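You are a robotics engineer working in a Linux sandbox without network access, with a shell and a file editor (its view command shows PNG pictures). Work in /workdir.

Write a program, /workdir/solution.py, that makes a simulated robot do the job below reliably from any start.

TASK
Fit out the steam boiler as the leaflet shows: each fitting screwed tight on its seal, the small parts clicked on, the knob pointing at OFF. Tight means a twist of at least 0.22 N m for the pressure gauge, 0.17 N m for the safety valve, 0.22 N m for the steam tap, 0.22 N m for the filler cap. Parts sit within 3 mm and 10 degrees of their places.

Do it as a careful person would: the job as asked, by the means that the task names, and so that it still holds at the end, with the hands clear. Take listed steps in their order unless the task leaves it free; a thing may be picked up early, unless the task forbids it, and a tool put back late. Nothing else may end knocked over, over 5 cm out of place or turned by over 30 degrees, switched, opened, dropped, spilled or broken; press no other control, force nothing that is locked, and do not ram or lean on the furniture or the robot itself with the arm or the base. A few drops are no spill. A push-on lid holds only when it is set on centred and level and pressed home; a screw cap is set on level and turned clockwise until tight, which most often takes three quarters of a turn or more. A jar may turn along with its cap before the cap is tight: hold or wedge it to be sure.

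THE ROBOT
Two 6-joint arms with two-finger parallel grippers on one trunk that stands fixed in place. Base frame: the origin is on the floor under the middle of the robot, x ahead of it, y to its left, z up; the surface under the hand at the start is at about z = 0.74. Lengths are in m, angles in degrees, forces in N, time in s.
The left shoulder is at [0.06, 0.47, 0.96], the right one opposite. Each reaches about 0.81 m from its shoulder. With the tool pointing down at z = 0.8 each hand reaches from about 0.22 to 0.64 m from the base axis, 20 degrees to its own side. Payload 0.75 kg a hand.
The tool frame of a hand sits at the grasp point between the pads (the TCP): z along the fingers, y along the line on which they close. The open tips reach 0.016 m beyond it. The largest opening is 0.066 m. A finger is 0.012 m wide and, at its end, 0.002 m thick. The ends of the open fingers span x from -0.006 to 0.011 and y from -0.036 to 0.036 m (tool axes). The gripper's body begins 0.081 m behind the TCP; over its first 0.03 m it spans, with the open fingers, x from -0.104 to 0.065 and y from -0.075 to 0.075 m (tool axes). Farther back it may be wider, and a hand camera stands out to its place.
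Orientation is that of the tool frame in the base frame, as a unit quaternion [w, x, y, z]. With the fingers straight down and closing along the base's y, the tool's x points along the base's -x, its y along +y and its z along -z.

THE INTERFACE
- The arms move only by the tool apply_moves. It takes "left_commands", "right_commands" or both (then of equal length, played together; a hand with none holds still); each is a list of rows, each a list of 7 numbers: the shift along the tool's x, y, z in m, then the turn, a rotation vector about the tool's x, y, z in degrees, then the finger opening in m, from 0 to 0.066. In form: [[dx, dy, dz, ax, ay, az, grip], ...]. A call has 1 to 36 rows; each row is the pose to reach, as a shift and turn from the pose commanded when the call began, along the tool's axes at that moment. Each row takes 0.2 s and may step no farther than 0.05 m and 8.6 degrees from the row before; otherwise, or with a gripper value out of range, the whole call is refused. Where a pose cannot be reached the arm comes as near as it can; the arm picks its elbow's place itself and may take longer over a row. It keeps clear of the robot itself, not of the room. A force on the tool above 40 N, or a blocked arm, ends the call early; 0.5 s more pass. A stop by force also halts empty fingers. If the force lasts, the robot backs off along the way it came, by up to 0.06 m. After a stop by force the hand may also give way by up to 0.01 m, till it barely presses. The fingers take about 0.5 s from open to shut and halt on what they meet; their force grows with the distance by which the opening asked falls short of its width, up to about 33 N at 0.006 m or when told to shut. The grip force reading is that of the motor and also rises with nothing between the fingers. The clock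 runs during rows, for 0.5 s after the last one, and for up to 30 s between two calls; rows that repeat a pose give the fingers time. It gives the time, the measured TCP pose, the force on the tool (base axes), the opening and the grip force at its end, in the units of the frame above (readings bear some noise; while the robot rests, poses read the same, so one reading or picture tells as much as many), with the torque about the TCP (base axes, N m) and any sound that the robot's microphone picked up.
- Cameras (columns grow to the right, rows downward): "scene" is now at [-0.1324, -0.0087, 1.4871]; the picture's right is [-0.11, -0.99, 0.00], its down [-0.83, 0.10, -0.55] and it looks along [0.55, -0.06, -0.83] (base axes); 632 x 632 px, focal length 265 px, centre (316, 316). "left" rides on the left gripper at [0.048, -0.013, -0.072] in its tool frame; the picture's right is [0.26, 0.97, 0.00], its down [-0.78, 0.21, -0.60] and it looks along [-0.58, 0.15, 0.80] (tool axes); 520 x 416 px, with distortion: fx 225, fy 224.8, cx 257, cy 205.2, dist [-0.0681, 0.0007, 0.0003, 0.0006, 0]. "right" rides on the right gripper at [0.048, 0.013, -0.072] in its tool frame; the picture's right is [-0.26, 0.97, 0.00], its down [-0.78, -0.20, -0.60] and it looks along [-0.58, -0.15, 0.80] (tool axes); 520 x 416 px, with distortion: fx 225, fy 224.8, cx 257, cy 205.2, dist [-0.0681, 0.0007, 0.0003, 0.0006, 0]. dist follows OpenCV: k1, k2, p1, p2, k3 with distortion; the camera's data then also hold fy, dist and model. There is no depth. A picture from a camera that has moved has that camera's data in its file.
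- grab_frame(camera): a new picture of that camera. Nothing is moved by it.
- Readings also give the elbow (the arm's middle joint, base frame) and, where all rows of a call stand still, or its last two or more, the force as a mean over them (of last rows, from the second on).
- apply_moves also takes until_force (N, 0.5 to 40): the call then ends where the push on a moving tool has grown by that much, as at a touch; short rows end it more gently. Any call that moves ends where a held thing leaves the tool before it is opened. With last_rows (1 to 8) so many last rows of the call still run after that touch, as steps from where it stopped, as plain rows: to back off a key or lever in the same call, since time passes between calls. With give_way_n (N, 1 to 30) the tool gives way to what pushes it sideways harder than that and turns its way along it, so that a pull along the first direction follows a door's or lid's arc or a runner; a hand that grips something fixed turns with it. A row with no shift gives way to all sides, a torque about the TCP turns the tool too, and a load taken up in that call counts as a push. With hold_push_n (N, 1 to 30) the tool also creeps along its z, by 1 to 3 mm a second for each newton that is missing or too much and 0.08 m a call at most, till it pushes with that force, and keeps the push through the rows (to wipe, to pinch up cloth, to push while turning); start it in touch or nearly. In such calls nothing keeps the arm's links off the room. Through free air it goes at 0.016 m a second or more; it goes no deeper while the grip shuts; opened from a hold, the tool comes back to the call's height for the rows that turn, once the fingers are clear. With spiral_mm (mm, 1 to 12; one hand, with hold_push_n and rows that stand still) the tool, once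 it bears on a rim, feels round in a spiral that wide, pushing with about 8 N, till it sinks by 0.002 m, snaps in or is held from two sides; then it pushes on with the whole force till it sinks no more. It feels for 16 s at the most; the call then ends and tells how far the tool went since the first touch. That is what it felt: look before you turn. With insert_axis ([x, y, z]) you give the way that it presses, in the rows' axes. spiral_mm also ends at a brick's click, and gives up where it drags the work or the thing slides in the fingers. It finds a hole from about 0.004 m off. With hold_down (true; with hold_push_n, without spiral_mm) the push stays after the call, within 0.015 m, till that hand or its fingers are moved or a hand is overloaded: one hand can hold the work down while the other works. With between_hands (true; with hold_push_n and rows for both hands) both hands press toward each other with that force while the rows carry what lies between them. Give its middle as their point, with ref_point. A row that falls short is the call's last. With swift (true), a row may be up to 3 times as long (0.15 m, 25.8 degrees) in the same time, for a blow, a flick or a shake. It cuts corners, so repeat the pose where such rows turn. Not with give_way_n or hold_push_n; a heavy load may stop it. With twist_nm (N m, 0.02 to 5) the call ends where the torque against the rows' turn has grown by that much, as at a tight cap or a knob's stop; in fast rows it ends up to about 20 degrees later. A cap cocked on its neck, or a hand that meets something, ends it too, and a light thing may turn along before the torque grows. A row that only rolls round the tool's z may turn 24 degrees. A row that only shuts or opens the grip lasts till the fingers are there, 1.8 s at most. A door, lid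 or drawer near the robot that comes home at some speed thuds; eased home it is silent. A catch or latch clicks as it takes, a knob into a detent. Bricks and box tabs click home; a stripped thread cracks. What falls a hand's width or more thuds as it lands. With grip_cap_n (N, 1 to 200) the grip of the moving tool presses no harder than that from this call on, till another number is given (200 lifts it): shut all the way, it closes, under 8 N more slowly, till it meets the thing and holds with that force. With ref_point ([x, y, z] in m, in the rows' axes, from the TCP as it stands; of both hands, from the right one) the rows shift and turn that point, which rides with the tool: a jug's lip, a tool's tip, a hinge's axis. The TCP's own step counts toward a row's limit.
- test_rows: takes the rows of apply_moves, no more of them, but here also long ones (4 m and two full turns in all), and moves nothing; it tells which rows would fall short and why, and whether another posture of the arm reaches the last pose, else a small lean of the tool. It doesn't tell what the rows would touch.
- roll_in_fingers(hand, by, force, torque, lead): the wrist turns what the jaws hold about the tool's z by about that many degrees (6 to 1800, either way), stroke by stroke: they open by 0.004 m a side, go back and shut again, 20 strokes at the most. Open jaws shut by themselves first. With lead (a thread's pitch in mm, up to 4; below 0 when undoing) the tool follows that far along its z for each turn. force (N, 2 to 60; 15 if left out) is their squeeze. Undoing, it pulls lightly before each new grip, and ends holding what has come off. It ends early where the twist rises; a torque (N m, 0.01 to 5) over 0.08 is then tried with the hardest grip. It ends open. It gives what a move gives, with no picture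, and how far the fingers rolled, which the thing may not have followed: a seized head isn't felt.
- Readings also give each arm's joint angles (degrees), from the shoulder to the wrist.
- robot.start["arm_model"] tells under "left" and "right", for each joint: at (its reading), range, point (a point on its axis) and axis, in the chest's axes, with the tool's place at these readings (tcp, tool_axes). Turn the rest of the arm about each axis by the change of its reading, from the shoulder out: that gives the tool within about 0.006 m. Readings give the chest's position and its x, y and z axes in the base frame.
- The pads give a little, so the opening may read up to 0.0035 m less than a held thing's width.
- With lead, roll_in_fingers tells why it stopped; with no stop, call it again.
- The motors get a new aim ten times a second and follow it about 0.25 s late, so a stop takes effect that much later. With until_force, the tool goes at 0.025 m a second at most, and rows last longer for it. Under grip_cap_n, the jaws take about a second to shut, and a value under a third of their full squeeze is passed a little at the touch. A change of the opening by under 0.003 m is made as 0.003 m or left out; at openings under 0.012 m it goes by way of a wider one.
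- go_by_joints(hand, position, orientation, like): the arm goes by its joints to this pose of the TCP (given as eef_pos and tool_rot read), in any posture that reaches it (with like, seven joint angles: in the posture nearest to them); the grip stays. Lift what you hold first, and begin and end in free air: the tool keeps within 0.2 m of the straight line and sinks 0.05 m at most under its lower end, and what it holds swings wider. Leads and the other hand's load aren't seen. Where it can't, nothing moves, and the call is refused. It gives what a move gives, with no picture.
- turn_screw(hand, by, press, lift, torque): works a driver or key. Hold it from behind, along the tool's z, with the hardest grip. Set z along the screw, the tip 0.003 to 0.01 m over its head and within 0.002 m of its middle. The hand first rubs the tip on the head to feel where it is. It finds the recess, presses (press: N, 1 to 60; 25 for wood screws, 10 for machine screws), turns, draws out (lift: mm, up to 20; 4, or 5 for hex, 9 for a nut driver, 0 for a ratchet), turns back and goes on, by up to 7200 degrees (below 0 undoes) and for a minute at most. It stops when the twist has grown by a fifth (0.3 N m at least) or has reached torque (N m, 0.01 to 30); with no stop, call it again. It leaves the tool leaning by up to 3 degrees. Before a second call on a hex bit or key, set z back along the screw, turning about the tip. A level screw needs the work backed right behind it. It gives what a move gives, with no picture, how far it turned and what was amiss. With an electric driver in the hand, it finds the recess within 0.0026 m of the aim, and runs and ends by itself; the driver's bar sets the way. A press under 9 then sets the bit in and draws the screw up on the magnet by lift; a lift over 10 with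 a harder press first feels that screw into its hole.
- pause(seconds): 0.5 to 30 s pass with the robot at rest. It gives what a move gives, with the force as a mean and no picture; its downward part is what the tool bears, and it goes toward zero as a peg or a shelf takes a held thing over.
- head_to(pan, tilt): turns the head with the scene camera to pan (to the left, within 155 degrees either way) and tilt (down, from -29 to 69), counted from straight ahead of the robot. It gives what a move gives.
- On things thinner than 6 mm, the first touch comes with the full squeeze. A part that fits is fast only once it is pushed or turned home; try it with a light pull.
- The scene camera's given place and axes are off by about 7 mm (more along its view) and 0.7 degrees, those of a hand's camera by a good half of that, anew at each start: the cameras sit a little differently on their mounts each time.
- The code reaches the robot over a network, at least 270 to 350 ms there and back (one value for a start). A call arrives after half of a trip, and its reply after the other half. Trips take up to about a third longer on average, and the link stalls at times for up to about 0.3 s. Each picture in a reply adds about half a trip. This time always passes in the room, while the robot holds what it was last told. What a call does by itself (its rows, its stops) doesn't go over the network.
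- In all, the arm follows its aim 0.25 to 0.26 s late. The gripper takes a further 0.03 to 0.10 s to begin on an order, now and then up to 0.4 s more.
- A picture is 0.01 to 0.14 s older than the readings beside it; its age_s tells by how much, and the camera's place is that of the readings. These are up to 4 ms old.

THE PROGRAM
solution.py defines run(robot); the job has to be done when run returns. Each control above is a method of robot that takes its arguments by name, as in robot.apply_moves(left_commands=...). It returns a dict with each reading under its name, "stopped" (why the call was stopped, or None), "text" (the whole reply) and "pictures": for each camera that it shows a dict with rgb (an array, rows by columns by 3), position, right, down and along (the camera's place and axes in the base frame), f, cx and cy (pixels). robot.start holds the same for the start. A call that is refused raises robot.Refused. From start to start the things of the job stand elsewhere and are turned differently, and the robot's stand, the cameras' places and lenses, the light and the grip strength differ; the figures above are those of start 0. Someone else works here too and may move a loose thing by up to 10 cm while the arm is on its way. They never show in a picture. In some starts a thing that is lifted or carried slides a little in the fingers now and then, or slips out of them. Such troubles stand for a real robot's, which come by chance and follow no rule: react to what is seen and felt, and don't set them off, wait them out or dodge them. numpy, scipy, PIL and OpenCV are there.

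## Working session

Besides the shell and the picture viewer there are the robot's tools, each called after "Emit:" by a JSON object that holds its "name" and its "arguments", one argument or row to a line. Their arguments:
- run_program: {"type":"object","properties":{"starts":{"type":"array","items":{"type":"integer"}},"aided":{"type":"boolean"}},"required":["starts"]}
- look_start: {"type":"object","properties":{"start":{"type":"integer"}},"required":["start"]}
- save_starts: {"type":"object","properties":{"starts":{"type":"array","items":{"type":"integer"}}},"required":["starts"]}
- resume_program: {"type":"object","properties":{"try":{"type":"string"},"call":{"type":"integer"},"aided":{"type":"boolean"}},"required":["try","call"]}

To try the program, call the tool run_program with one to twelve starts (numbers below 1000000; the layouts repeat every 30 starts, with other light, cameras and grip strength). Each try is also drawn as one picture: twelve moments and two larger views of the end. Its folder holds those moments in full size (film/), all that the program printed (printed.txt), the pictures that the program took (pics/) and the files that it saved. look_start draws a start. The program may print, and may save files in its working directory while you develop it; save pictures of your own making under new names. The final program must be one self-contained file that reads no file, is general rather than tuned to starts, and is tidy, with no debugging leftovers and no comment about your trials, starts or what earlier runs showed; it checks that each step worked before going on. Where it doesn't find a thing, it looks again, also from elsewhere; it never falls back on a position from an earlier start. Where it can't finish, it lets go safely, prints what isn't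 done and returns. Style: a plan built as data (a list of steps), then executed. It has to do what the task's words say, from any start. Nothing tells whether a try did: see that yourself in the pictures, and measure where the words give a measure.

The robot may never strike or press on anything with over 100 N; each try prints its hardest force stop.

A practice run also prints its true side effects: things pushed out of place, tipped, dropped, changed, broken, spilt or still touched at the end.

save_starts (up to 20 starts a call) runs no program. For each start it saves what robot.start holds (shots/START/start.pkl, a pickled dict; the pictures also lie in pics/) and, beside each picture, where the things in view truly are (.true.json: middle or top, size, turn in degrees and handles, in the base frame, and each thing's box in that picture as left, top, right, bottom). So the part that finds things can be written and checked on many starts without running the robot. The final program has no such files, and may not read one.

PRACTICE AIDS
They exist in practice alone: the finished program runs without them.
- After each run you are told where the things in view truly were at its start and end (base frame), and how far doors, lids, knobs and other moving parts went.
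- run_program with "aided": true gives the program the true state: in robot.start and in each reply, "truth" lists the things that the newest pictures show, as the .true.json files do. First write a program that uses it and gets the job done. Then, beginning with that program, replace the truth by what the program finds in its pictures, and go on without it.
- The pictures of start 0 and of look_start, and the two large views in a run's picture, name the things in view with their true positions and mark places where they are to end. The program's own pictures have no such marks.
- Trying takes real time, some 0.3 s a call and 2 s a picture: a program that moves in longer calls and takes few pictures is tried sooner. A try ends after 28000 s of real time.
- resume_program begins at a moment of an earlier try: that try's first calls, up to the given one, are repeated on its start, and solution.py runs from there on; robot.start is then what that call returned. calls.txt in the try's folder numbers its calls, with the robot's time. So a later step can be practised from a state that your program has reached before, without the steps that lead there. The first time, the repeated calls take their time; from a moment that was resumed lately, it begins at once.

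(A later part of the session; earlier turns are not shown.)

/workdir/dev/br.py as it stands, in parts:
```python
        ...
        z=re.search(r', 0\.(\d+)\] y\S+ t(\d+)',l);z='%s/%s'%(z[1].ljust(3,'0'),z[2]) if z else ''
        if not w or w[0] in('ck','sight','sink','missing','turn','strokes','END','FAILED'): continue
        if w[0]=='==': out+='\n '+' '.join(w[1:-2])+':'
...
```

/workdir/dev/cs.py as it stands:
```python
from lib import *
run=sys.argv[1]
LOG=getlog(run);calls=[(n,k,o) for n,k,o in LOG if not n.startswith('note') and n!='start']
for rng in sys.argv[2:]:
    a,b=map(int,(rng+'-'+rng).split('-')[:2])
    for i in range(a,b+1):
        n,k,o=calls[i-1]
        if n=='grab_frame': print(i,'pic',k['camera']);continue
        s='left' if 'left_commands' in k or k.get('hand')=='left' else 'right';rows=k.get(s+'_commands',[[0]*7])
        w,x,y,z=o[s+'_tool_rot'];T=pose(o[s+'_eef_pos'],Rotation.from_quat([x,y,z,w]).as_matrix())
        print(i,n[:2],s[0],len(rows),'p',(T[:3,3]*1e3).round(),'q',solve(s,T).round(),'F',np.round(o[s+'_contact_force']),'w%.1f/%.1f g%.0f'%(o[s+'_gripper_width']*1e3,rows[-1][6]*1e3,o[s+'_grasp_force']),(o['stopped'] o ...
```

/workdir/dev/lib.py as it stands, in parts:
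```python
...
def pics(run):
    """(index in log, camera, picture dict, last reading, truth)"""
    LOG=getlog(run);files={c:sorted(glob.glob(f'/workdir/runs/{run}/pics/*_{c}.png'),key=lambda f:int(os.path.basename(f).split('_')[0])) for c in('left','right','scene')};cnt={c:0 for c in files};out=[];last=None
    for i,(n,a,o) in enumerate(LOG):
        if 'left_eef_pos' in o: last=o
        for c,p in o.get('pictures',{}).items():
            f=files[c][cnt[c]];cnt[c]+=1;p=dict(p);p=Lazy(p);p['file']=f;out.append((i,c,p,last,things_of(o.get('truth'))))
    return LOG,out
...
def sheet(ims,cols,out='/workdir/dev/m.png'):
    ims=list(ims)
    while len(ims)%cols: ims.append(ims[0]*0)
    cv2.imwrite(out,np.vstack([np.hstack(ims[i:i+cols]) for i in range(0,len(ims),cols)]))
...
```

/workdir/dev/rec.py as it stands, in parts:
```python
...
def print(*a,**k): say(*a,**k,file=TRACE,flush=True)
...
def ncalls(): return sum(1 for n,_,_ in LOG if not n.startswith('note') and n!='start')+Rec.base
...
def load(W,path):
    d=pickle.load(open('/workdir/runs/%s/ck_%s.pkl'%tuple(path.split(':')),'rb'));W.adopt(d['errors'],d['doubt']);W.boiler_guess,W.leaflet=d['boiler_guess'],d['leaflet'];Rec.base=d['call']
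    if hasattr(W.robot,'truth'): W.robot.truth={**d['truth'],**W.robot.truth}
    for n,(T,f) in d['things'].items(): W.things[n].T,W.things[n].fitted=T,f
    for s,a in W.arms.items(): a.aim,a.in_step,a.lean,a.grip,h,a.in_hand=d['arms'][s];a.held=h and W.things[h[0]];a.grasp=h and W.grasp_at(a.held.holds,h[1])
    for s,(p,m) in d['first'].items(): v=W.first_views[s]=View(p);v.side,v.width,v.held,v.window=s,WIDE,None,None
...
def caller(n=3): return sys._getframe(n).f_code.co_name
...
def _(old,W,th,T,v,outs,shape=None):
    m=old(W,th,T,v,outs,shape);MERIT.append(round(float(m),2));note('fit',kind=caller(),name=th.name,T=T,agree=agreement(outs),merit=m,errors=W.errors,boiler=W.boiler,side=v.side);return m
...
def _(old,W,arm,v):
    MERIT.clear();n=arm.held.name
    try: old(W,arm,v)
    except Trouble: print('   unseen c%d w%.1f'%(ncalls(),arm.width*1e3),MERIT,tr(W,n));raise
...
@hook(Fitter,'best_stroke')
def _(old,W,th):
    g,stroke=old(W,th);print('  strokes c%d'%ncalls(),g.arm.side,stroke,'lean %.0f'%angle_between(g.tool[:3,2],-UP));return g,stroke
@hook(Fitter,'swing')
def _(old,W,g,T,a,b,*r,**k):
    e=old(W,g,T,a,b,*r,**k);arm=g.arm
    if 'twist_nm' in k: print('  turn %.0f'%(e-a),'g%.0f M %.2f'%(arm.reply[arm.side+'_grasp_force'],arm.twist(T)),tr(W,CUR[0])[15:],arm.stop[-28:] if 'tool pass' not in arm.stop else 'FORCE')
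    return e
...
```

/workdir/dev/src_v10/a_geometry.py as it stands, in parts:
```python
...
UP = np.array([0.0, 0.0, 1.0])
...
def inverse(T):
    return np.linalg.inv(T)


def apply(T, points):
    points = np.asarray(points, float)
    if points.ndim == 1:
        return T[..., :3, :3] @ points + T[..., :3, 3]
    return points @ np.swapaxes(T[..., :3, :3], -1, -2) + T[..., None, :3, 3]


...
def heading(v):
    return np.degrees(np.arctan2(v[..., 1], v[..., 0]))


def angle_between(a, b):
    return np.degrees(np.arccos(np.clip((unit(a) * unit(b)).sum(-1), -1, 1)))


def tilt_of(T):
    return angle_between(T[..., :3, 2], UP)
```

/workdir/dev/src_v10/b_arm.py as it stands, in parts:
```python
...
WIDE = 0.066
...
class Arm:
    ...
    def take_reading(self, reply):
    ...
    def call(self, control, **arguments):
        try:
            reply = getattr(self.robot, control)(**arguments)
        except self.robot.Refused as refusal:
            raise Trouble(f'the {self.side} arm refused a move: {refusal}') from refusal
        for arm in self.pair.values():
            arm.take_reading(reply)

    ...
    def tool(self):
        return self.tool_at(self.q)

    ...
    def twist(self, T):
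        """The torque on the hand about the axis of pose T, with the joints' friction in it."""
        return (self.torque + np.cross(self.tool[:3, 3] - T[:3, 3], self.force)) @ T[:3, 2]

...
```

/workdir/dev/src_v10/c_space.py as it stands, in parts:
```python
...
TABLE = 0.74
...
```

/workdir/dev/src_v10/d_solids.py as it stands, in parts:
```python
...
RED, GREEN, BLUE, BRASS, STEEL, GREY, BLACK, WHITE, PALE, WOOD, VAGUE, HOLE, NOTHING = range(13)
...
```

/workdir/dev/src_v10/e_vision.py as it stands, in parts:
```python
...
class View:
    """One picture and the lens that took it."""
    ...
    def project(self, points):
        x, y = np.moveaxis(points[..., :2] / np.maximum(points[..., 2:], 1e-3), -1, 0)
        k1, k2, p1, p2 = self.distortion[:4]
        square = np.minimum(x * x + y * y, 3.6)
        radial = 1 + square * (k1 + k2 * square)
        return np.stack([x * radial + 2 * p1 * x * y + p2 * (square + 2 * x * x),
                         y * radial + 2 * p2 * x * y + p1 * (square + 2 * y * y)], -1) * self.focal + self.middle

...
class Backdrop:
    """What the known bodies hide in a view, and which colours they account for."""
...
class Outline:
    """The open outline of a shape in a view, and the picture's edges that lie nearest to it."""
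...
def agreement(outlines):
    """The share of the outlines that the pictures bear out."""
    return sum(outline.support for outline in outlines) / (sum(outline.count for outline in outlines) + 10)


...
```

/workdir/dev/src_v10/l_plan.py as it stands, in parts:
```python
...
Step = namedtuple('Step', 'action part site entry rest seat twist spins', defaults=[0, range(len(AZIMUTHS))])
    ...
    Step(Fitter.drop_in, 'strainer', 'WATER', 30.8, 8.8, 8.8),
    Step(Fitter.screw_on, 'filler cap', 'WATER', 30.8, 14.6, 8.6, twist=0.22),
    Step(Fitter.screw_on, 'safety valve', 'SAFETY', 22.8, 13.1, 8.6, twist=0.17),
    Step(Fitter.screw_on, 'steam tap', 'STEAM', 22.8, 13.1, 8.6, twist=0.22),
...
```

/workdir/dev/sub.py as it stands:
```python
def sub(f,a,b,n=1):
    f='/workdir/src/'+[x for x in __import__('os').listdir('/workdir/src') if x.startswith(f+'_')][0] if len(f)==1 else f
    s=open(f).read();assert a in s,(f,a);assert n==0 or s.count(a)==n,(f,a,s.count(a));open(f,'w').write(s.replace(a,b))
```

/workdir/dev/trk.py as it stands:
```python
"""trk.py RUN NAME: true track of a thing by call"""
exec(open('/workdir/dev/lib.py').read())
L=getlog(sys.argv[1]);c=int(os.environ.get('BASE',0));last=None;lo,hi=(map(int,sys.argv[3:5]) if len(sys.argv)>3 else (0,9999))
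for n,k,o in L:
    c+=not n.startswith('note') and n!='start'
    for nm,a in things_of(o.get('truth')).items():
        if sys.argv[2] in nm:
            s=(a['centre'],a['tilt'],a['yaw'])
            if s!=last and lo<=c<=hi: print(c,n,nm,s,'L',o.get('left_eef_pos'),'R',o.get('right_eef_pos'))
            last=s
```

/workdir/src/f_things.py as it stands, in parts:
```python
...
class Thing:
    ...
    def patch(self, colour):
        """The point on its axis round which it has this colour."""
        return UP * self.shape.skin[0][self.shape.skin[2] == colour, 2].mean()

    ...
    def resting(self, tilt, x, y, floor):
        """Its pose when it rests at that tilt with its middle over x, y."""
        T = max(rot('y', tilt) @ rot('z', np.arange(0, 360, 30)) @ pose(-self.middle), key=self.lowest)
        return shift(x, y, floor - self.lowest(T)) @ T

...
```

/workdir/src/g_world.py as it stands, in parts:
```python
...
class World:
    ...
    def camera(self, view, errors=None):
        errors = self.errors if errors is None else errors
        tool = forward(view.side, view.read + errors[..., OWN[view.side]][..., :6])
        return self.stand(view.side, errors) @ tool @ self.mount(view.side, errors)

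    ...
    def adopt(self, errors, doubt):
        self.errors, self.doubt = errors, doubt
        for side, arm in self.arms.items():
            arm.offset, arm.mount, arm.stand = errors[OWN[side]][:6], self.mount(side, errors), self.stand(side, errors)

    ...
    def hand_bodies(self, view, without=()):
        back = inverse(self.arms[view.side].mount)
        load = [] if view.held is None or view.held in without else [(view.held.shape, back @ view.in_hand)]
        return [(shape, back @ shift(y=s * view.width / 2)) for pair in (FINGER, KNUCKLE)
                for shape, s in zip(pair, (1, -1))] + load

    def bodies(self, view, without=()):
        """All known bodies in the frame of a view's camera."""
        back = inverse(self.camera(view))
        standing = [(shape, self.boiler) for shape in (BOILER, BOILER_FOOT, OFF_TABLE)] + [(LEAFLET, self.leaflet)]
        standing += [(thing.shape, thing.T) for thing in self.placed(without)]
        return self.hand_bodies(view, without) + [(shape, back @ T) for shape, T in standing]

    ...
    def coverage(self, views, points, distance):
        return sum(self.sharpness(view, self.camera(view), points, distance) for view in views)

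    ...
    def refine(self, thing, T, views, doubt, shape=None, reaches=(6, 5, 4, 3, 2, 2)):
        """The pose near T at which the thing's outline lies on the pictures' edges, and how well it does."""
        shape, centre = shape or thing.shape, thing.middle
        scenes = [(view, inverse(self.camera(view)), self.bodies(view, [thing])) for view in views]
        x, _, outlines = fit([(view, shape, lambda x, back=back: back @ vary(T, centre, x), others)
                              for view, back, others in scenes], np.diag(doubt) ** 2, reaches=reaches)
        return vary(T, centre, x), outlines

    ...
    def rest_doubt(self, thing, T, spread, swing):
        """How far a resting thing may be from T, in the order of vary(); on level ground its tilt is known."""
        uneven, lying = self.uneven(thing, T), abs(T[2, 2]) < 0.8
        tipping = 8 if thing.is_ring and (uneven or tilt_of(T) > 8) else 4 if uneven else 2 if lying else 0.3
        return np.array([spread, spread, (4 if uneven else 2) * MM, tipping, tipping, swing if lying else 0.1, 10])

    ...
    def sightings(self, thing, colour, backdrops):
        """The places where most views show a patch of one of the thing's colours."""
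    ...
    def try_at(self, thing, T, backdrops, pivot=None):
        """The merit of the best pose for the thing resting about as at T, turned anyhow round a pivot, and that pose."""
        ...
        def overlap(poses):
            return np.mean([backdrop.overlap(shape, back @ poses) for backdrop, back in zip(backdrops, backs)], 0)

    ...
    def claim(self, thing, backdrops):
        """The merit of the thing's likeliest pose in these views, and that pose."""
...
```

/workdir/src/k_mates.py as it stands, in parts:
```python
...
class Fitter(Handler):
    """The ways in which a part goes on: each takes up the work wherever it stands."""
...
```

```bash
cd /workdir/dev && python3 - <<'EOF'
from sub import sub
sub('l',"8.6, twist=0.22),\n    Step(Fitter.screw_on, 'pressure","8.6, twist=0.22, spins=[*range(2, 7), *range(14, 19)]),\n    Step(Fitter.screw_on, 'pressure")
s=open('rec.py').read()
s=s.replace('''def _(old,W,th):
    g,stroke=old(W,th);print('  strokes c%d'%ncalls(),g.arm.side,stroke,'lean %.0f'%angle_between(g.tool[:3,2],-UP));return g,stroke''','''def _(old,W,th,*a):
    g,stroke=old(W,th,*a)
    if caller()!='look_over': print('  strokes c%d'%ncalls(),g.arm.side,stroke,'lean %.0f'%angle_between(g.tool[:3,2],-UP),caller())
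    return g,stroke''').replace("    if 'twist_nm' in k: print(","    if caller()=='pull_tight': print('  idle %.2f'%arm.twist(T))\n    if 'twist_nm' in k: print(").replace("arm.stop[-28:] if","arm.stop[32:48] if")
open('rec.py','w').write(s)
s=open('br.py').read().replace("'strokes',","'strokes','idle',");open('br.py','w').write(s)
EOF
cat > sec.sh <<'EOF'
#!/bin/bash
# sec.sh RUN_startNN 'part'
awk -v p="== $2" 'index($0,"==")==1{on=index($0,p)==1} on' /workdir/runs/$1/trace.txt | grep -v '^  turn' | cut -c1-${3:-190}
EOF
chmod +x sec.sh; ./sec.sh 083_start69 'green seal'; ./sec.sh 083_start69 'pressure gauge'; ./sec.sh 083_start73 'green seal' | head -8;  ./sec.sh 083_start75 'green seal'; ./sec.sh 083_start77 'green seal'
```

```text
== green seal t326 c153
 pry green seal c153 [0.621, 0.414, 0.764] y-106.0 t0 [0.578, 0.391, 0.754] y-107.0 t0
  pried c176 (array([630., 424., 761.]), 58) [0.629, 0.421, 0.763] y-101.0 t59 [0.579, 0.392, 0.754] y-107.0 t0
green seal, try 1: no hand can get at the green seal
 take green seal c187 left hold 3 lean 13 [0.629, 0.421, 0.763] y-101.0 t59
  held c211 w3.4 g18 [0.69, 0.82] [-3.4  0.  -2.5 18.5  0.   0. ] [0.626, 0.418, 0.815] y-79.0 t77
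  set c222 [345.   3. 741.] t0 [0.341, 0.001, 0.742] y-178.0 t0
 take green seal c222 right hold 0 lean 30 [0.341, 0.001, 0.742] y-178.0 t0
  held c238 w3.7 g19 [0.92] [ 2.5  0.  -1.   0.2  0.9 -0.1] [0.338, 0.003, 0.789] y163.0 t0
green seal, try 2: the right arm was stopped: stopped in row 13 (right hand): the held thing left the tool; the commanded pose is now the measured one
 take green seal c251 right hold 1 lean 37 [0.562, 0.004, 0.842] y62.0 t180
  held c263 w4.8 g19 [1.03] [ 0.9 -0.1 -1.4 -0.1 -0.5  0.1] [0.56, 0.004, 0.889] y66.0 t179
   sight c275 [-0.1  0.   5.3  0.2  0.3] [0.97] [0.545, -0.045, 0.869] y59.0 t180
  sink c280 n2 [ 0.2 -1.1  0.3 -0.4  0.2] w4.8 F23 [0.545, -0.046, 0.864] y59.0 t179 
  sink c291 n0 [ 0.1 -1.2  0.3  2.6  2.3] w4.4 F16 [0.546, -0.046, 0.863] y56.0 t176 
  sink c304 n2 [ 0.7 -1.2  0.4  4.3  3.5] w4.4 F22 [0.546, -0.046, 0.863] y52.0 t171 
  sink c315 n0 [ 0.5 -0.5 -0.3  2.2  1.9] w4.1 F15 [0.546, -0.046, 0.863] y50.0 t168 
  seat c319 [-0.  -0.3 17.8] tilt 28.6 head -7 [0.546, -0.046, 0.86] y44.0 t151
green seal, try 3: the green seal is not on its stud
 take green seal c329 left hold 3 lean 45 [0.546, -0.046, 0.86] y44.0 t151
!! 345 stopped in row 2 (left hand): the force on the tool passed its limit at 40 N (the readings
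green seal, try 4: the left arm was stopped: stopped in row 2 (left hand): the force on the tool passed its limit at 40 N (the readings are from after the stop); the commanded pose is now th
FAILED green seal
== pressure gauge t1595 c825
 take pressure gauge c825 right hold 0 lean 28 [0.661, -0.211, 0.762] y-45.0 t0
  held c838 w48.6 g31 [0.83] [ 1.   0.2 -1.2 -3.  -5.4  6.6] [0.66, -0.214, 0.798] y-45.0 t1
  set c852 [351.   1. 786.] t0 [0.349, -0.001, 0.762] y-51.0 t0
 take pressure gauge c852 left hold 0 lean 15 [0.349, -0.001, 0.762] y-51.0 t0
  held c869 w48.3 g31 [0.67] [ 1.6 -0.3 -1.1  0.2 -8.7 -1.2] [0.348, 0.001, 0.797] y-51.0 t1
pressure gauge, try 1: the left arm was stopped: stopped in row 4 (left hand): the held thing left the tool; the commanded pose is now the measured one
 take steam tap c902 right hold 0 lean 37 [0.643, -0.147, 0.751] y-45.0 t95
  held c919 w23.5 g31 [0.54] [-2.7  0.   1.2  2.1  8.9 -2.7] [0.641, -0.149, 0.784] y-44.0 t95
  set c930 [349.  -5. 753.] t96 [0.343, -0.012, 0.751] y-85.0 t95
pressure gauge, try 2: no hand can get at the pressure gauge
pressure gauge, try 3: the pressure gauge is nowhere to be seen
FAILED pressure gauge
== green seal t425 c221
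 pry green seal c221 [0.542, 0.294, 0.764] y-96.0 t0 [0.503, 0.263, 0.754] y-96.0 t0
  pried c245 (array([548., 296., 761.]), 59) [0.547, 0.302, 0.763] y-84.0 t59 [0.504, 0.264, 0.754] y-96.0 t0
 take green lens c249 left hold 0 lean 30 [0.596, 0.124, 0.748] y55.0 t0
  held c261 w18.5 g31 [0.86] [ 0.5  0.1  0.2 -0.1  1.3 -0.1] [0.593, 0.126, 0.784] y55.0 t1
  set c272 [363. 324. 748.] t0 [0.361, 0.328, 0.748] y164.0 t0
green seal, try 1: no hand can get at the green seal
 take green lens c288 left hold 0 lean 0 [0.361, 0.328, 0.748] y164.0 t0
== green seal t422 c221
 pry green seal c221 [0.518, 0.349, 0.764] y-85.0 t0 [0.486, 0.311, 0.754] y-85.0 t0
  pried c244 (array([528., 357., 749.]), 59) [0.525, 0.353, 0.763] y-68.0 t59 [0.487, 0.311, 0.754] y-85.0 t0
 take green lens c248 left hold 0 lean 7 [0.407, 0.193, 0.748] y29.0 t0
  held c260 w18.4 g27 [0.9] [-0.1  0.3 -1.9 -0.3 -1.7  0. ] [0.405, 0.195, 0.787] y29.0 t1
  set c270 [338. 324. 746.] t0 [0.336, 0.322, 0.748] y38.0 t0
green seal, try 1: no hand can get at the green seal
 take green seal c283 left hold 3 lean 13 [0.525, 0.353, 0.763] y-68.0 t59
  held c306 w3.6 g15 [0.51, 0.86] [ 0.1  0.3 -1.2 19.7  0.8 -0.4] [0.52, 0.353, 0.814] y-62.0 t78
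  set c317 [337. 414. 742.] t0 [0.334, 0.412, 0.742] y179.0 t0
 take green seal c317 left hold 0 lean 8 [0.334, 0.412, 0.742] y179.0 t0
  held c335 w6.3 g25 [0.95] [-0.5  0.6 -0.6  1.2 -1.  -0.2] [0.334, 0.412, 0.791] y177.0 t1
  set c348 [291.   0. 742.] t0 [0.286, -0.002, 0.742] y-61.0 t0
 take green seal c348 right hold 0 lean 7 [0.286, -0.002, 0.742] y-61.0 t0
  held c363 w6.7 g21 [0.89] [-0.8  0.5 -0.6  1.4 -1.  -0.2] [0.285, -0.004, 0.79] y-61.0 t2
   sight c377 [-0.7 -0.3  2.5 -0.2  1. ] [0.95] [0.494, -0.145, 0.867] y-60.0 t1
  sink c384 n3 [-0.2  0.7  1.2  0.1  0.9] w6.7 F7 [0.495, -0.144, 0.865] y-60.0 t1 
  seat c388 [-0.7  0.8 17.5] tilt 23.2 head 117 [0.493, -0.144, 0.861] y-70.0 t25
green seal, try 2: the right arm was stopped: stopped in row 2 (right hand): the held thing left the tool; the commanded pose is now the measured one
 take green seal c426 right hold 3 lean 31 [0.493, -0.143, 0.86] y-79.0 t44
  held c441 w3.6 g16 [0.37, 0.89] [-0.4 -0.1 -0.7 15.1  1.3  0.8] [0.496, -0.144, 0.914] y-94.0 t60
  set c451 [ 377. -280.  741.] t0 [0.372, -0.282, 0.742] y-69.0 t0
 take green seal c451 right hold 1 lean 7 [0.372, -0.282, 0.742] y-69.0 t0
  held c467 w6.3 g24 [0.94] [-0.2 -0.8 -1.2  0.4  1.3  0.1] [0.37, -0.284, 0.79] y-68.0 t1
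   sight c480 [ 0.8 -0.5  5.   1.1 -0.9] [0.94] [0.496, -0.145, 0.87] y-127.0 t1
  sink c488 n3 [ 0.9  0.5  1.8  1.1 -0.6] w6.1 F9 [0.496, -0.144, 0.865] y-127.0 t1 
  seat c492 [0.2 0.2 7.9] tilt 3.9 head -61 [0.495, -0.145, 0.851] y-127.0 t13
  push c521 n16 left 0.6 click 0 r lean 7 [0.  0.4] [0.495, -0.145, 0.847] y-126.0 t0
  seat c524 [-0.  -0.1  5.2] tilt 2.4 head -59 [0.495, -0.145, 0.847] y-126.0 t0
ck green_seal 524
== green seal t302 c156
 pry green seal c156 [0.453, 0.316, 0.764] y-83.0 t0 [0.422, 0.277, 0.754] y-83.0 t0
  pried c182 (array([447., 312., 762.]), 59) [0.456, 0.307, 0.763] y-112.0 t59 [0.423, 0.276, 0.754] y-83.0 t0
 take green seal c182 left hold 3 lean 13 [0.456, 0.307, 0.763] y-112.0 t59
!! 199 stopped in row 1 (left hand): the force on the tool passed its limit at 40 N (the readings
  held c205 w3.4 g20 [0.59, 0.93] [ 1.8  0.2 -0.6 18.2 -0.1 -0.6] [0.454, 0.309, 0.81] y-133.0 t76
  set c216 [312.   7. 742.] t0 [0.317, 0.003, 0.742] y21.0 t0
 take green seal c216 right hold 1 lean 15 [0.317, 0.003, 0.742] y21.0 t0
green seal, try 1: the fingers missed the green seal
 take green seal c239 right hold 0 lean 15 [0.32, -0.002, 0.742] y-2.0 t0
  held c259 w6.5 g29 [0.88] [-1.4  0.1  0.3  1.3 -0.8 -0.3] [0.32, -0.001, 0.791] y7.0 t2
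   sight c271 [-0.4 -0.   1.   0.1 -1.3] [0.87] [0.544, -0.145, 0.866] y-51.0 t1
  sink c272 n1 [-1.4 -0.6 -1.6  0.1 -1.3] w6.5 F7 [0.544, -0.145, 0.865] y-51.0 t1 
  seat c276 [-0.  -0.1 16.7] tilt 20.7 head -57 [0.544, -0.145, 0.859] y-45.0 t27
  push c301 n14 left -1.4 click 0 r lean 31 [-0.1 -0.2] [0.546, -0.145, 0.847] y-54.0 t0
  seat c304 [0.5 0.3 4.4] tilt 0.8 head -57 [0.546, -0.145, 0.847] y-54.0 t0
ck green_seal 304
```

```bash
cd /workdir/dev && python3 trk.py 083_start69 'pressure gauge' 860 1000 | head; cat crop.py; cat fits.py mf.py; python3 cs.py 083_start69 868-902 | cut -c1-150 | grep -v apply_moves
```

```text
867 apply_moves pressure gauge ([0.349, -0.002, 0.763], 0, -51.0) L [0.3424, -0.0005, 0.789] R [0.2971, -0.4224, 1.059]
868 apply_moves pressure gauge ([0.348, 0.001, 0.797], 1, -51.0) L [0.3422, 0.0024, 0.8234] R [0.2971, -0.4224, 1.059]
870 apply_moves pressure gauge ([0.34, 0.101, 0.765], 91, 88.0) L [0.3362, -0.0124, 0.8654] R [0.2971, -0.4225, 1.0591]
871 apply_moves pressure gauge ([0.34, 0.104, 0.765], 91, 88.0) L [0.3359, -0.0117, 0.8647] R [0.2971, -0.4225, 1.0591]
"""crop.py RUN NAME call... -> crops round a thing (by my last fit or truth) in the pictures at these calls"""
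from lib import *
run,name=sys.argv[1:3];L,P=pics(run);cnt=np.cumsum([not n.startswith('note') and n!='start' for n,_,_ in L]);ims=[]
span=float(os.environ.get('S',.06))
for c in sys.argv[3:]:
    i,cam,p,last,tr=[p for p in P if cnt[p[0]]<=int(c)][-1];v=View(p);g=tr[name]
    if 'box' in g and isinstance(g['box'],dict): b=g['box'].get(cam)
    else: b=g.get('box')
    C=pose(p['position'],np.array([p['right'],p['down'],p['along']]).T);loc=apply(inverse(C),g['centre'])
    m=np.array([(b[0]+b[2])/2,(b[1]+b[3])/2]) if b is not None else v.project(loc)
    k=320/(225*span/norm(loc));im=cv2.warpAffine(v.rgb[:,:,::-1].copy(),np.array([[k,0,160-k*m[0]],[0,k,160-k*m[1]]]),(320,320),flags=cv2.INTER_CUBIC)
    im=np.ascontiguousarray(im[::-1,::-1]);cv2.putText(im,'c%d t%d'%(cnt[i],g['tilt']),(3,14),0,.5,(255,255,255),1);ims.append(im)
sheet(ims,min(3,len(ims)),'/tmp/m.png')
"""fits.py RUN FROM TO [k...]: list fits between calls; with ks (or 'all'), draw them."""
exec(open('/workdir/dev/lib.py').read())
TN=lambda n:n.replace('blue stopper','blue outlet stopper').replace(' lens',' lamp lens')
def load_run(run,ck='survey'):
    L,P=pics(run);d=pickle.load(open('/workdir/runs/%s/ck_%s.pkl'%((run,ck) if ':' not in ck else tuple(ck.split(':'))),'rb'))
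    class R: start=L[0][2]
    W=Fitter(R());W.adopt(d['errors'],d['doubt']);W.boiler_guess,W.leaflet=d['boiler_guess'],d['leaflet']
    for n,(T,f) in d['things'].items(): W.things[n].T=T
    for s,(p,m) in d['first'].items(): W.first_views[s]=View(p);W.first_views[s].past_fingers=m
    W.report=lambda *a:None
    c=0;calls=[]
    for n,k,o in L:
        c+=not n.startswith('note') and n!='start';calls.append(c)
    return W,L,P,calls
def view_at(W,p):
    arm=W.arms[p[1]];arm.take_reading(p[3]);return W.view_of(arm,p[2])
if __name__=='__main__':
    run=sys.argv[1];W,L,P,calls=load_run(run,os.environ.get('CK','survey'));a,b=int(sys.argv[2]),int(sys.argv[3]);ks=sys.argv[4:];ims=[];base=int(os.environ.get('BASE',0))
    for i,(n,f,o) in enumerate(L):
        if n=='note:fit' and a<=calls[i]+base<=b and f['name']:
            p=[p for p in P if p[0]<i][-1];th=W.things[f['name']];t=p[4].get(TN(f['name']),{})
            c=apply(f['T'],th.shape.centre)
            print('#%d c%d %s %s %.2f/%.2f'%(f['k'],calls[i]+base,f['kind'],f['name'],f['agree'],f['merit']),'est',(c*1e3).round(1),'tilt %.0f'%angle_between(f['T'][:3,2],UP),'| true',t.get('centre'),t.get('tilt'),t.get('yaw'),os.path.basename(p[2]['file']))
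            if ks==['all'] or str(f['k']) in ks:
                W.adopt(f['errors'],W.doubt);v=view_at(W,p);o=Outline(v,th.shape,inverse(W.camera(v))@f['T'],W.hand_bodies(v),2)
                uv=v.project(apply(inverse(W.camera(v))@f['T'],th.shape.corners));lo,hi=uv.min(0),uv.max(0);m=(lo+hi)/2;k=150/(max((hi-lo).max(),30)*.85)
                im=cv2.warpAffine(v.rgb[:,:,::-1].copy(),np.array([[k,0,150-k*m[0]],[0,k,150-k*m[1]]]),(300,300),flags=cv2.INTER_CUBIC)
                if o.count:
                    for q,g in zip(v.project(o.points),o.weight*(np.abs(o.offset)<.8)): cv2.circle(im,tuple(((q-m)*k+150).round().astype(int)),1,(255,255,0) if g>.25 else (255,0,255),-1)
                im=np.ascontiguousarray(im[::-1,::-1]);cv2.putText(im,'%d %s %.2f'%(f['k'],f['kind'],f['merit']),(3,14),0,.5,(255,255,255),1);ims.append(im)
    if ims: sheet(ims,min(4,len(ims)),'/tmp/m.png')
"""mf.py RUN:CALL[:kind] ... -> the last fit at or before each call, drawn"""
import subprocess,sys,os
src=open('/workdir/dev/fits.py').read().split("if __name__")[0];exec(src)
ims=[];cache={}
for a in sys.argv[1:]:
    run,c=a.split(':')[:2];run=run if '_' in run else os.environ.get('R','069')+'_start'+run
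    if run not in cache: cache={run:load_run(run,os.environ.get('CK','survey'))}
    W,L,P,calls=cache[run];base=int(os.environ.get('BASE',0))
    i,f=[(i,f) for i,(n,f,o) in enumerate(L) if n=='note:fit' and f['name'] and calls[i]+base<=int(c)][-1]
    p=[p for p in P if p[0]<i][-1];f=max([g for n,g,o in L[p[0]:i+1] if n=='note:fit' and g['name']==f['name']],key=lambda g:g['merit']);th=W.things[f['name']];t=p[4].get(TN(f['name']),{})
    print(len(ims),a,'c%d'%(calls[i]+base),f['kind'],f['name'],'%.2f/%.2f'%(f['agree'],f['merit']),(apply(f['T'],th.shape.centre)*1e3).round(),'t%.0f'%angle_between(f['T'][:3,2],UP),'|',t.get('centre'),t.get('tilt'))
    W.adopt(f['errors'],W.doubt);v=view_at(W,p);o=Outline(v,th.shape,inverse(W.camera(v))@f['T'],W.hand_bodies(v),2)
    uv=v.project(apply(inverse(W.camera(v))@f['T'],th.shape.corners));lo,hi=uv.min(0),uv.max(0);m=(lo+hi)/2;k=125/(max((hi-lo).max(),30)*.9)
    im=cv2.warpAffine(v.rgb[:,:,::-1].copy(),np.array([[k,0,125-k*m[0]],[0,k,125-k*m[1]]]),(250,250),flags=cv2.INTER_CUBIC)
    if o.count:
        for q,g in zip(v.project(o.points),o.weight*(np.abs(o.offset)<.8)): cv2.circle(im,tuple(((q-m)*k+125).round().astype(int)),1,(255,255,0) if g>.25 else (255,0,255),-1)
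    im=np.ascontiguousarray(im[::-1,::-1]);cv2.putText(im,'%d %s %.2f'%(len(ims),f['kind'],f['merit']),(3,14),0,.5,(255,255,255),1);ims.append(im)
sheet(ims,min(4,len(ims)),'/tmp/m.png')
868 ap l 13 p [342.   2. 823.] q [-62.  39.  79.  11.  50. 144.] F [ -1.   2. -10.] w48.3/0.0 g31 
869 pic left
870 ap l 27 p [336. -12. 865.] q [-63.  35.  79.  10.  49. 128.] F [-5.  8.  1.] w0.0/0.0 g24 in row 4 (left hand): the held thing left the tool; the 
871 ap l 1 p [336. -12. 865.] q [-63.  35.  79.   9.  50. 128.] F [-6. 11.  1.] w0.0/0.0 g24 
872 ap l 2 p [336. -12. 864.] q [-63.  35.  79.  10.  50. 128.] F [-6. 13.  1.] w63.9/63.5 g0 
873 ap l 11 p [336.  -9. 890.] q [-63.  33.  76.   9.  55. 129.] F [ -2.   2. -10.] w63.9/63.5 g0 
874 go l 1 p [336. -10. 890.] q [-63.  33.  76.   9.  55. 130.] F [  6. -11.   1.] w63.9/0.0 g0 
875 ap l 3 p [337.  -8. 968.] q [-63.  30.  67.   8.  68. 132.] F [-2.  2. -8.] w63.9/63.5 g0 
876 ap r 2 p [ 297. -423. 1059.] q [ 12. -22. 112.  -1.  90.  -1.] F [-3. -1. -2.] w63.6/63.5 g0 
877 ap l 26 p [ 310.  410. 1063.] q [-15. -20. 110.   1.  89.   6.] F [13. -4.  5.] w63.9/63.5 g0 
878 ap l 1 p [ 300.  421. 1062.] q [-13. -22. 112.   1.  90.   1.] F [13. -4.  4.] w63.9/63.5 g0 
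879 go r 1 p [ 297. -423. 1059.] q [ 12. -22. 112.  -1.  90.  -1.] F [-5. -1. -6.] w63.6/0.0 g0 
880 ap r 19 p [328. -10. 867.] q [ 61.  39.  69.  -4.  69. -70.] F [2. 2. 5.] w63.6/66.0 g0 
881 pic right
882 ap r 10 p [340. -51. 859.] q [  54.   36.   75.    7.   70. -136.] F [1. 2. 5.] w63.6/66.0 g0 
883 pic right
884 ap r 1 p [349. -48. 876.] q [  54.   37.   70.    3.   74. -137.] F [-11. -15.   1.] w63.6/66.0 g0 
885 pic right
886 ap r 28 p [ 298. -421. 1059.] q [ 13. -22. 112.  -1.  90.  -0.] F [11.  3.  3.] w63.6/66.0 g0 
887 ap l 14 p [323.  20. 867.] q [-62.  35.  76.   7.  64. -27.] F [ 2. -4.  6.] w63.9/66.0 g0 
888 pic left
889 ap l 14 p [ 299.  421. 1063.] q [-13. -22. 112.   1.  90.   2.] F [12. -4.  5.] w63.9/66.0 g0 
890 ap r 12 p [481. -73. 952.] q [31. 39. 61. 42. 73. 27.] F [-17. -11.  -1.] w63.6/66.0 g0 
891 pic right
892 ap r 14 p [ 435. -125.  930.] q [ 42.  36.  62.   3.  86. -25.] F [18. 16. -2.] w63.6/66.0 g0 
893 pic right
894 ap r 10 p [ 264. -119.  877.] q [ 70.  22. 100. -23.  68. -34.] F [1. 2. 6.] w63.6/66.0 g0 
895 pic right
896 ap r 16 p [ 299. -421. 1059.] q [ 13. -22. 112.  -1.  90.  -1.] F [11.  3.  4.] w63.6/66.0 g0 
897 ap l 10 p [403. 122. 975.] q [-44.  28.  66.  -4.  87.  23.] F [-16.  16.  -6.] w63.9/66.0 g0 
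898 pic left
899 ap l 8 p [423. 100. 970.] q [-43.  25.  73.  -6.  71.  71.] F [ 17. -17.   4.] w63.9/66.0 g0 
900 pic left
901 ap l 1 p [423.  99. 970.] q [-43.  25.  73.  -7.  70.  71.] F [ 10. -10.   4.] w63.9/66.0 g0 
902 ap l 11 p [ 422.  100. 1008.] q [-43.  24.  67.  -6.  78.  70.] F [ -1.   0. -10.] w63.9/66.0 g0 
```

```bash
cd /workdir/dev && cat lib.py | head -50; cat > pv.py <<'EOF'
"""pv.py RUN call... -> the hand pictures at these calls, upright, small"""
from lib import *
L,P=pics(sys.argv[1]);cnt=np.cumsum([not n.startswith('note') and n!='start' for n,_,_ in L])+int(os.environ.get('BASE',0));ims=[];k=float(os.environ.get('K',.7))
for c in sys.argv[2:]:
    i,cam,p,last,tr=[p for p in P if cnt[p[0]]<=int(c)][-1];im=np.ascontiguousarray(cv2.resize(View(p).rgb[::-1,::-1,::-1],None,fx=k,fy=k,interpolation=cv2.INTER_AREA))
    cv2.putText(im,'c%d %s'%(cnt[i],cam),(3,14),0,.5,(255,255,255),1);ims.append(im)
sheet(ims,min(3,len(ims)),'/tmp/m.png')
EOF
python3 pv.py 083_start69 881 885 888 950 965 980
```

```text
import os;os.environ['OMP_NUM_THREADS']=os.environ['OPENBLAS_NUM_THREADS']='1'
import sys,glob,pickle,json,time
exec(''.join(open(f).read() for f in sorted(glob.glob('/workdir/src/[a-y]_*.py'))))
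np.set_printoptions(precision=2,suppress=True,linewidth=200)
def getlog(run): return pickle.load(open(f'/workdir/runs/{run}/log.pkl','rb'))
def things_of(t): return {a['name']:a for a in (t.get('things',[]) if isinstance(t,dict) else t or [])}
class Lazy(dict):
    def __missing__(s,k):
        if k=='rgb': return cv2.imread(s['file'])[:,:,::-1].copy()
        raise KeyError(k)
def pics(run):
    """(index in log, camera, picture dict, last reading, truth)"""
    LOG=getlog(run);files={c:sorted(glob.glob(f'/workdir/runs/{run}/pics/*_{c}.png'),key=lambda f:int(os.path.basename(f).split('_')[0])) for c in('left','right','scene')};cnt={c:0 for c in files};out=[];last=None
    for i,(n,a,o) in enumerate(LOG):
        if 'left_eef_pos' in o: last=o
        for c,p in o.get('pictures',{}).items():
            f=files[c][cnt[c]];cnt[c]+=1;p=dict(p);p=Lazy(p);p['file']=f;out.append((i,c,p,last,things_of(o.get('truth'))))
    return LOG,out
def overlay(v,outs,scale=3,crop=True,size=256,flip=True):
    im=cv2.resize(v.rgb[:,:,::-1].copy(),None,fx=scale,fy=scale,interpolation=cv2.INTER_CUBIC);U=[]
    for o in outs:
        if not o.count: continue
        uv=v.project(o.points);U.append(uv)
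        for p,g in zip(uv,o.weight*(np.abs(o.offset)<0.8)): cv2.circle(im,tuple(np.round(((p+0.5)*scale-0.5)*8).astype(int)),7,(255,255,0) if g>0.25 else (255,0,255),-1,cv2.LINE_AA,3)
    if crop and U:
        U=np.vstack(U);a,b=U.min(0),U.max(0);m=((a+b)/2*scale).astype(int)+900;r=min(int(max((b-a).max(),20)*scale*.62),890);im=cv2.copyMakeBorder(im,900,900,900,900,0)[m[1]-r:m[1]+r,m[0]-r:m[0]+r]
    if crop: im=cv2.resize(im,(size,size),interpolation=cv2.INTER_AREA)
    return np.ascontiguousarray(im[::-1,::-1] if flip else im)
def sheet(ims,cols,out='/workdir/dev/m.png'):
    ims=list(ims)
    while len(ims)%cols: ims.append(ims[0]*0)
    cv2.imwrite(out,np.vstack([np.hstack(ims[i:i+cols]) for i in range(0,len(ims),cols)]))
def scatter(panels,cols=3,size=(380,260),out='/tmp/m.png'):
    ims=[]
    for title,x,y in panels:
        im=np.full((size[1],size[0],3),255,np.uint8);x,y=np.asarray(x,float),np.asarray(y,float);lo=np.array([x.min(),y.min()]);hi=np.array([x.max(),y.max()])+1e-9
        f=lambda a,b:(int(10+(a-lo[0])/(hi[0]-lo[0])*(size[0]-20)),int(size[1]-10-(b-lo[1])/(hi[1]-lo[1])*(size[1]-35)))
        cv2.line(im,f(lo[0],0),f(hi[0],0),(200,200,200));cv2.line(im,f(0,lo[1]),f(0,hi[1]),(200,200,200))
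        for a,b in zip(x,y): cv2.circle(im,f(a,b),2,(160,0,0),-1)
        cv2.putText(im,'%s x[%.2f %.2f] y[%.2f %.2f]'%(title,lo[0],hi[0],lo[1],hi[1]),(3,14),0,.42,(0,0,0),1);cv2.rectangle(im,(0,0),(size[0]-1,size[1]-1),(0,0,0));ims.append(im)
    sheet(ims,cols,out)
```

View /tmp/m.png

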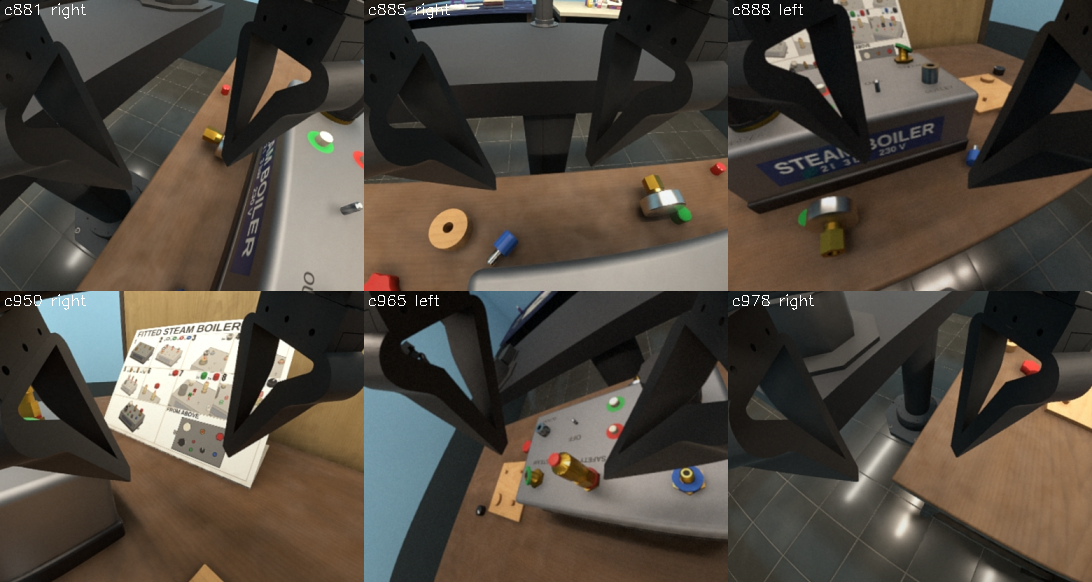

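```bash
cd /workdir/dev && cat > off.py <<'EOF'
"""offline world: W,V=world(run,ck); V(call) -> view"""
from lib import *
TN=lambda n:n.replace('blue stopper','blue outlet stopper').replace(' lens',' lamp lens')
def world(run,ck='survey',base=0):
    L,P=pics(run);d=pickle.load(open('/workdir/runs/%s/ck_%s.pkl'%((run,ck) if ':' not in ck else tuple(ck.split(':'))),'rb'))
    class R: start=L[0][2]
    W=Fitter(R());W.adopt(d['errors'],d['doubt']);W.boiler_guess,W.leaflet=d['boiler_guess'],d['leaflet']
    for n,(T,f) in d['things'].items(): W.things[n].T,W.things[n].fitted=T,f
    for s,(p,m) in d['first'].items(): v=W.first_views[s]=View(p);v.side,v.width,v.held,v.window=s,WIDE,None,None
    W.cnt=np.cumsum([not n.startswith('note') and n!='start' for n,_,_ in L])+base;W.L,W.P=L,P
    def V(c):
        i,cam,p,last,tr=[p for p in P if W.cnt[p[0]]<=int(c) and p[1]!='scene'][-1];arm=W.arms[cam];arm.take_reading(last)
        v=View(p);v.side,v.read,v.width,v.held,v.in_hand,v.window,v.truth,v.call=cam,arm.read,arm.width,None,None,None,tr,W.cnt[i];return v
    return W,V
def show(W,v,th,T,label='',size=250):
    o=Outline(v,th.shape,inverse(W.camera(v))@T,W.hand_bodies(v),2);h=size/2
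    uv=v.project(apply(inverse(W.camera(v))@T,th.shape.corners));lo,hi=uv.min(0),uv.max(0);m=(lo+hi)/2;k=h/(max((hi-lo).max(),30)*.9)
    im=cv2.warpAffine(v.rgb[:,:,::-1].copy(),np.array([[k,0,h-k*m[0]],[0,k,h-k*m[1]]]),(size,size),flags=cv2.INTER_CUBIC)
    if o.count:
        for q,g in zip(v.project(o.points),o.weight*(np.abs(o.offset)<.8)): cv2.circle(im,tuple(((q-m)*k+h).round().astype(int)),1,(255,255,0) if g>.25 else (255,0,255),-1)
    im=np.ascontiguousarray(im[::-1,::-1]);cv2.putText(im,label,(3,14),0,.5,(255,255,255),1);return im
def brief(th,T): return None if T is None else '%s t%.0f h%.0f'%((apply(T,th.shape.centre)*1e3).round(),tilt_of(T),heading(T[:3,2]))
EOF
cat > mf.py <<'EOF'
"""R=run mf.py START:CALL ... -> the last fit at or before each call, drawn"""
from off import *
ims=[];cache={}
for a in sys.argv[1:]:
    run,c=a.split(':')[:2];run=run if '_' in run else os.environ['R']+'_start'+run
    if run not in cache: cache={run:world(run,os.environ.get('CK','survey'),int(os.environ.get('BASE',0)))}
    W,V=cache[run];i,f=[(i,f) for i,(n,f,o) in enumerate(W.L) if n=='note:fit' and W.cnt[i]<=int(c)][-1]
    f=max([g for j,(n,g,o) in enumerate(W.L) if n=='note:fit' and W.cnt[j]==W.cnt[i] and g['name']==f['name']],key=lambda g:g['merit']);th=W.things[f['name']]
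    W.adopt(f['errors'],W.doubt);v=V(W.cnt[i]);t=v.truth.get(TN(th.name),{})
    print(len(ims),a,'c%d'%W.cnt[i],f['kind'],th.name,'%.2f/%.2f'%(f['agree'],f['merit']),brief(th,f['T']),'|',t.get('centre'),t.get('tilt'))
    ims.append(show(W,v,th,f['T'],'%d %s %.2f'%(len(ims),f['kind'],f['merit'])))
sheet(ims,min(4,len(ims)),'/tmp/m.png')
EOF
cat > cl.py <<'EOF'
"""cl.py RUN CK NAME call... -> claim replayed on these pictures"""
from off import *
W,V=world(*sys.argv[1:3],int(os.environ.get('BASE',0)));th=W.things[sys.argv[3]];th.T=None;views=[V(c) for c in sys.argv[4:]]
old=W.try_at
def t(thing,T,b,p=None):
    r=old(thing,T,b,p)
    if r[0]>float(os.environ.get('M',.15)): print(brief(th,T),'-> %.2f'%r[0],brief(th,r[1]))
    return r
W.try_at=t;B=[Backdrop(v,W.bodies(v)) for v in views]
for c in th.clues: print(c,(W.sightings(th,c,B)*1e3).round().tolist())
m,T=W.claim(th,B);print('best %.2f'%m,brief(th,T),[{k:v.truth[TN(th.name)][k] for k in('centre','tilt','yaw')} for v in views if TN(th.name) in v.truth][:1])
if T is not None: sheet([show(W,v,th,T,'c%d'%v.call) for v in views[:4]],min(4,len(views)),'/tmp/m.png')
EOF
python3 cl.py 083_start69 safety_valve 'pressure gauge' 881 883 885 888
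```

```text
8 [[519.0, -28.0], [575.0, -44.0], [355.0, 100.0], [827.0, -104.0]]
3 [[327.0, 116.0]]
[519. -28. 863.] t0 h0 -> 0.24 [534. -33. 859.] t13 h143
[575. -44. 863.] t0 h0 -> 0.29 [585. -41. 851.] t17 h176
[499. -28. 860.] t63 h0 -> 0.21 [532. -33. 869.] t61 h134
[555. -44. 860.] t63 h0 -> 0.17 [590. -61. 860.] t67 h119
[335. 100. 760.] t63 h0 -> 0.21 [337. 109. 761.] t67 h-15
[552. -44. 865.] t90 h0 -> 0.25 [602. -46. 865.] t88 h166
[332. 100. 765.] t90 h0 -> 0.20 [334. 108. 765.] t91 h6
[337. 116. 765.] t90 h0 -> 0.21 [335. 109. 765.] t89 h8
best 0.29 [585. -41. 851.] t17 h176 [{'centre': [0.34, 0.104, 0.765], 'tilt': 91, 'yaw': 88.0}]
```

```bash
cd /workdir/dev && cat > t79.py <<'EOF'
from off import *
W,V=world('083_start69','safety_valve');th=W.things['pressure gauge'];th.T=None;views=[V(c) for c in (881,883,885,888)];B=[Backdrop(v,W.bodies(v)) for v in views]
T0=th.resting(90,.36,.108,TABLE)
m,T=W.try_at(th,T0,B,th.patch(BRASS));print(m,brief(th,T),brief(W.things['green lens'],W.things['green lens'].T))
ims=[]
for v,b in zip(views,B):
    o=Outline(v,th.shape,inverse(W.camera(v))@T,W.bodies(v),2);ims.append(show(W,v,th,T,'%.2f n%d ov %.2f cov %.2f'%(agreement([o]),o.count,b.overlap(th.shape,(inverse(W.camera(v))@T)[None])[0],W.coverage([v],apply(T,th.shape.centre)[None],.1)[0])))
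for v,b in zip(views,B):
    T1,o=W.refine(th,T,[v],W.rest_doubt(th,T,.004,8));ims.append(show(W,v,th,T1,'%.2f %s'%(agreement(o),brief(th,T1))))
sheet(ims,4,'/tmp/m.png')
EOF
python3 t79.py
```

```text
0.22393907031861734 [334. 110. 767.] t95 h12 [354. 106. 749.] t0 h-142
```

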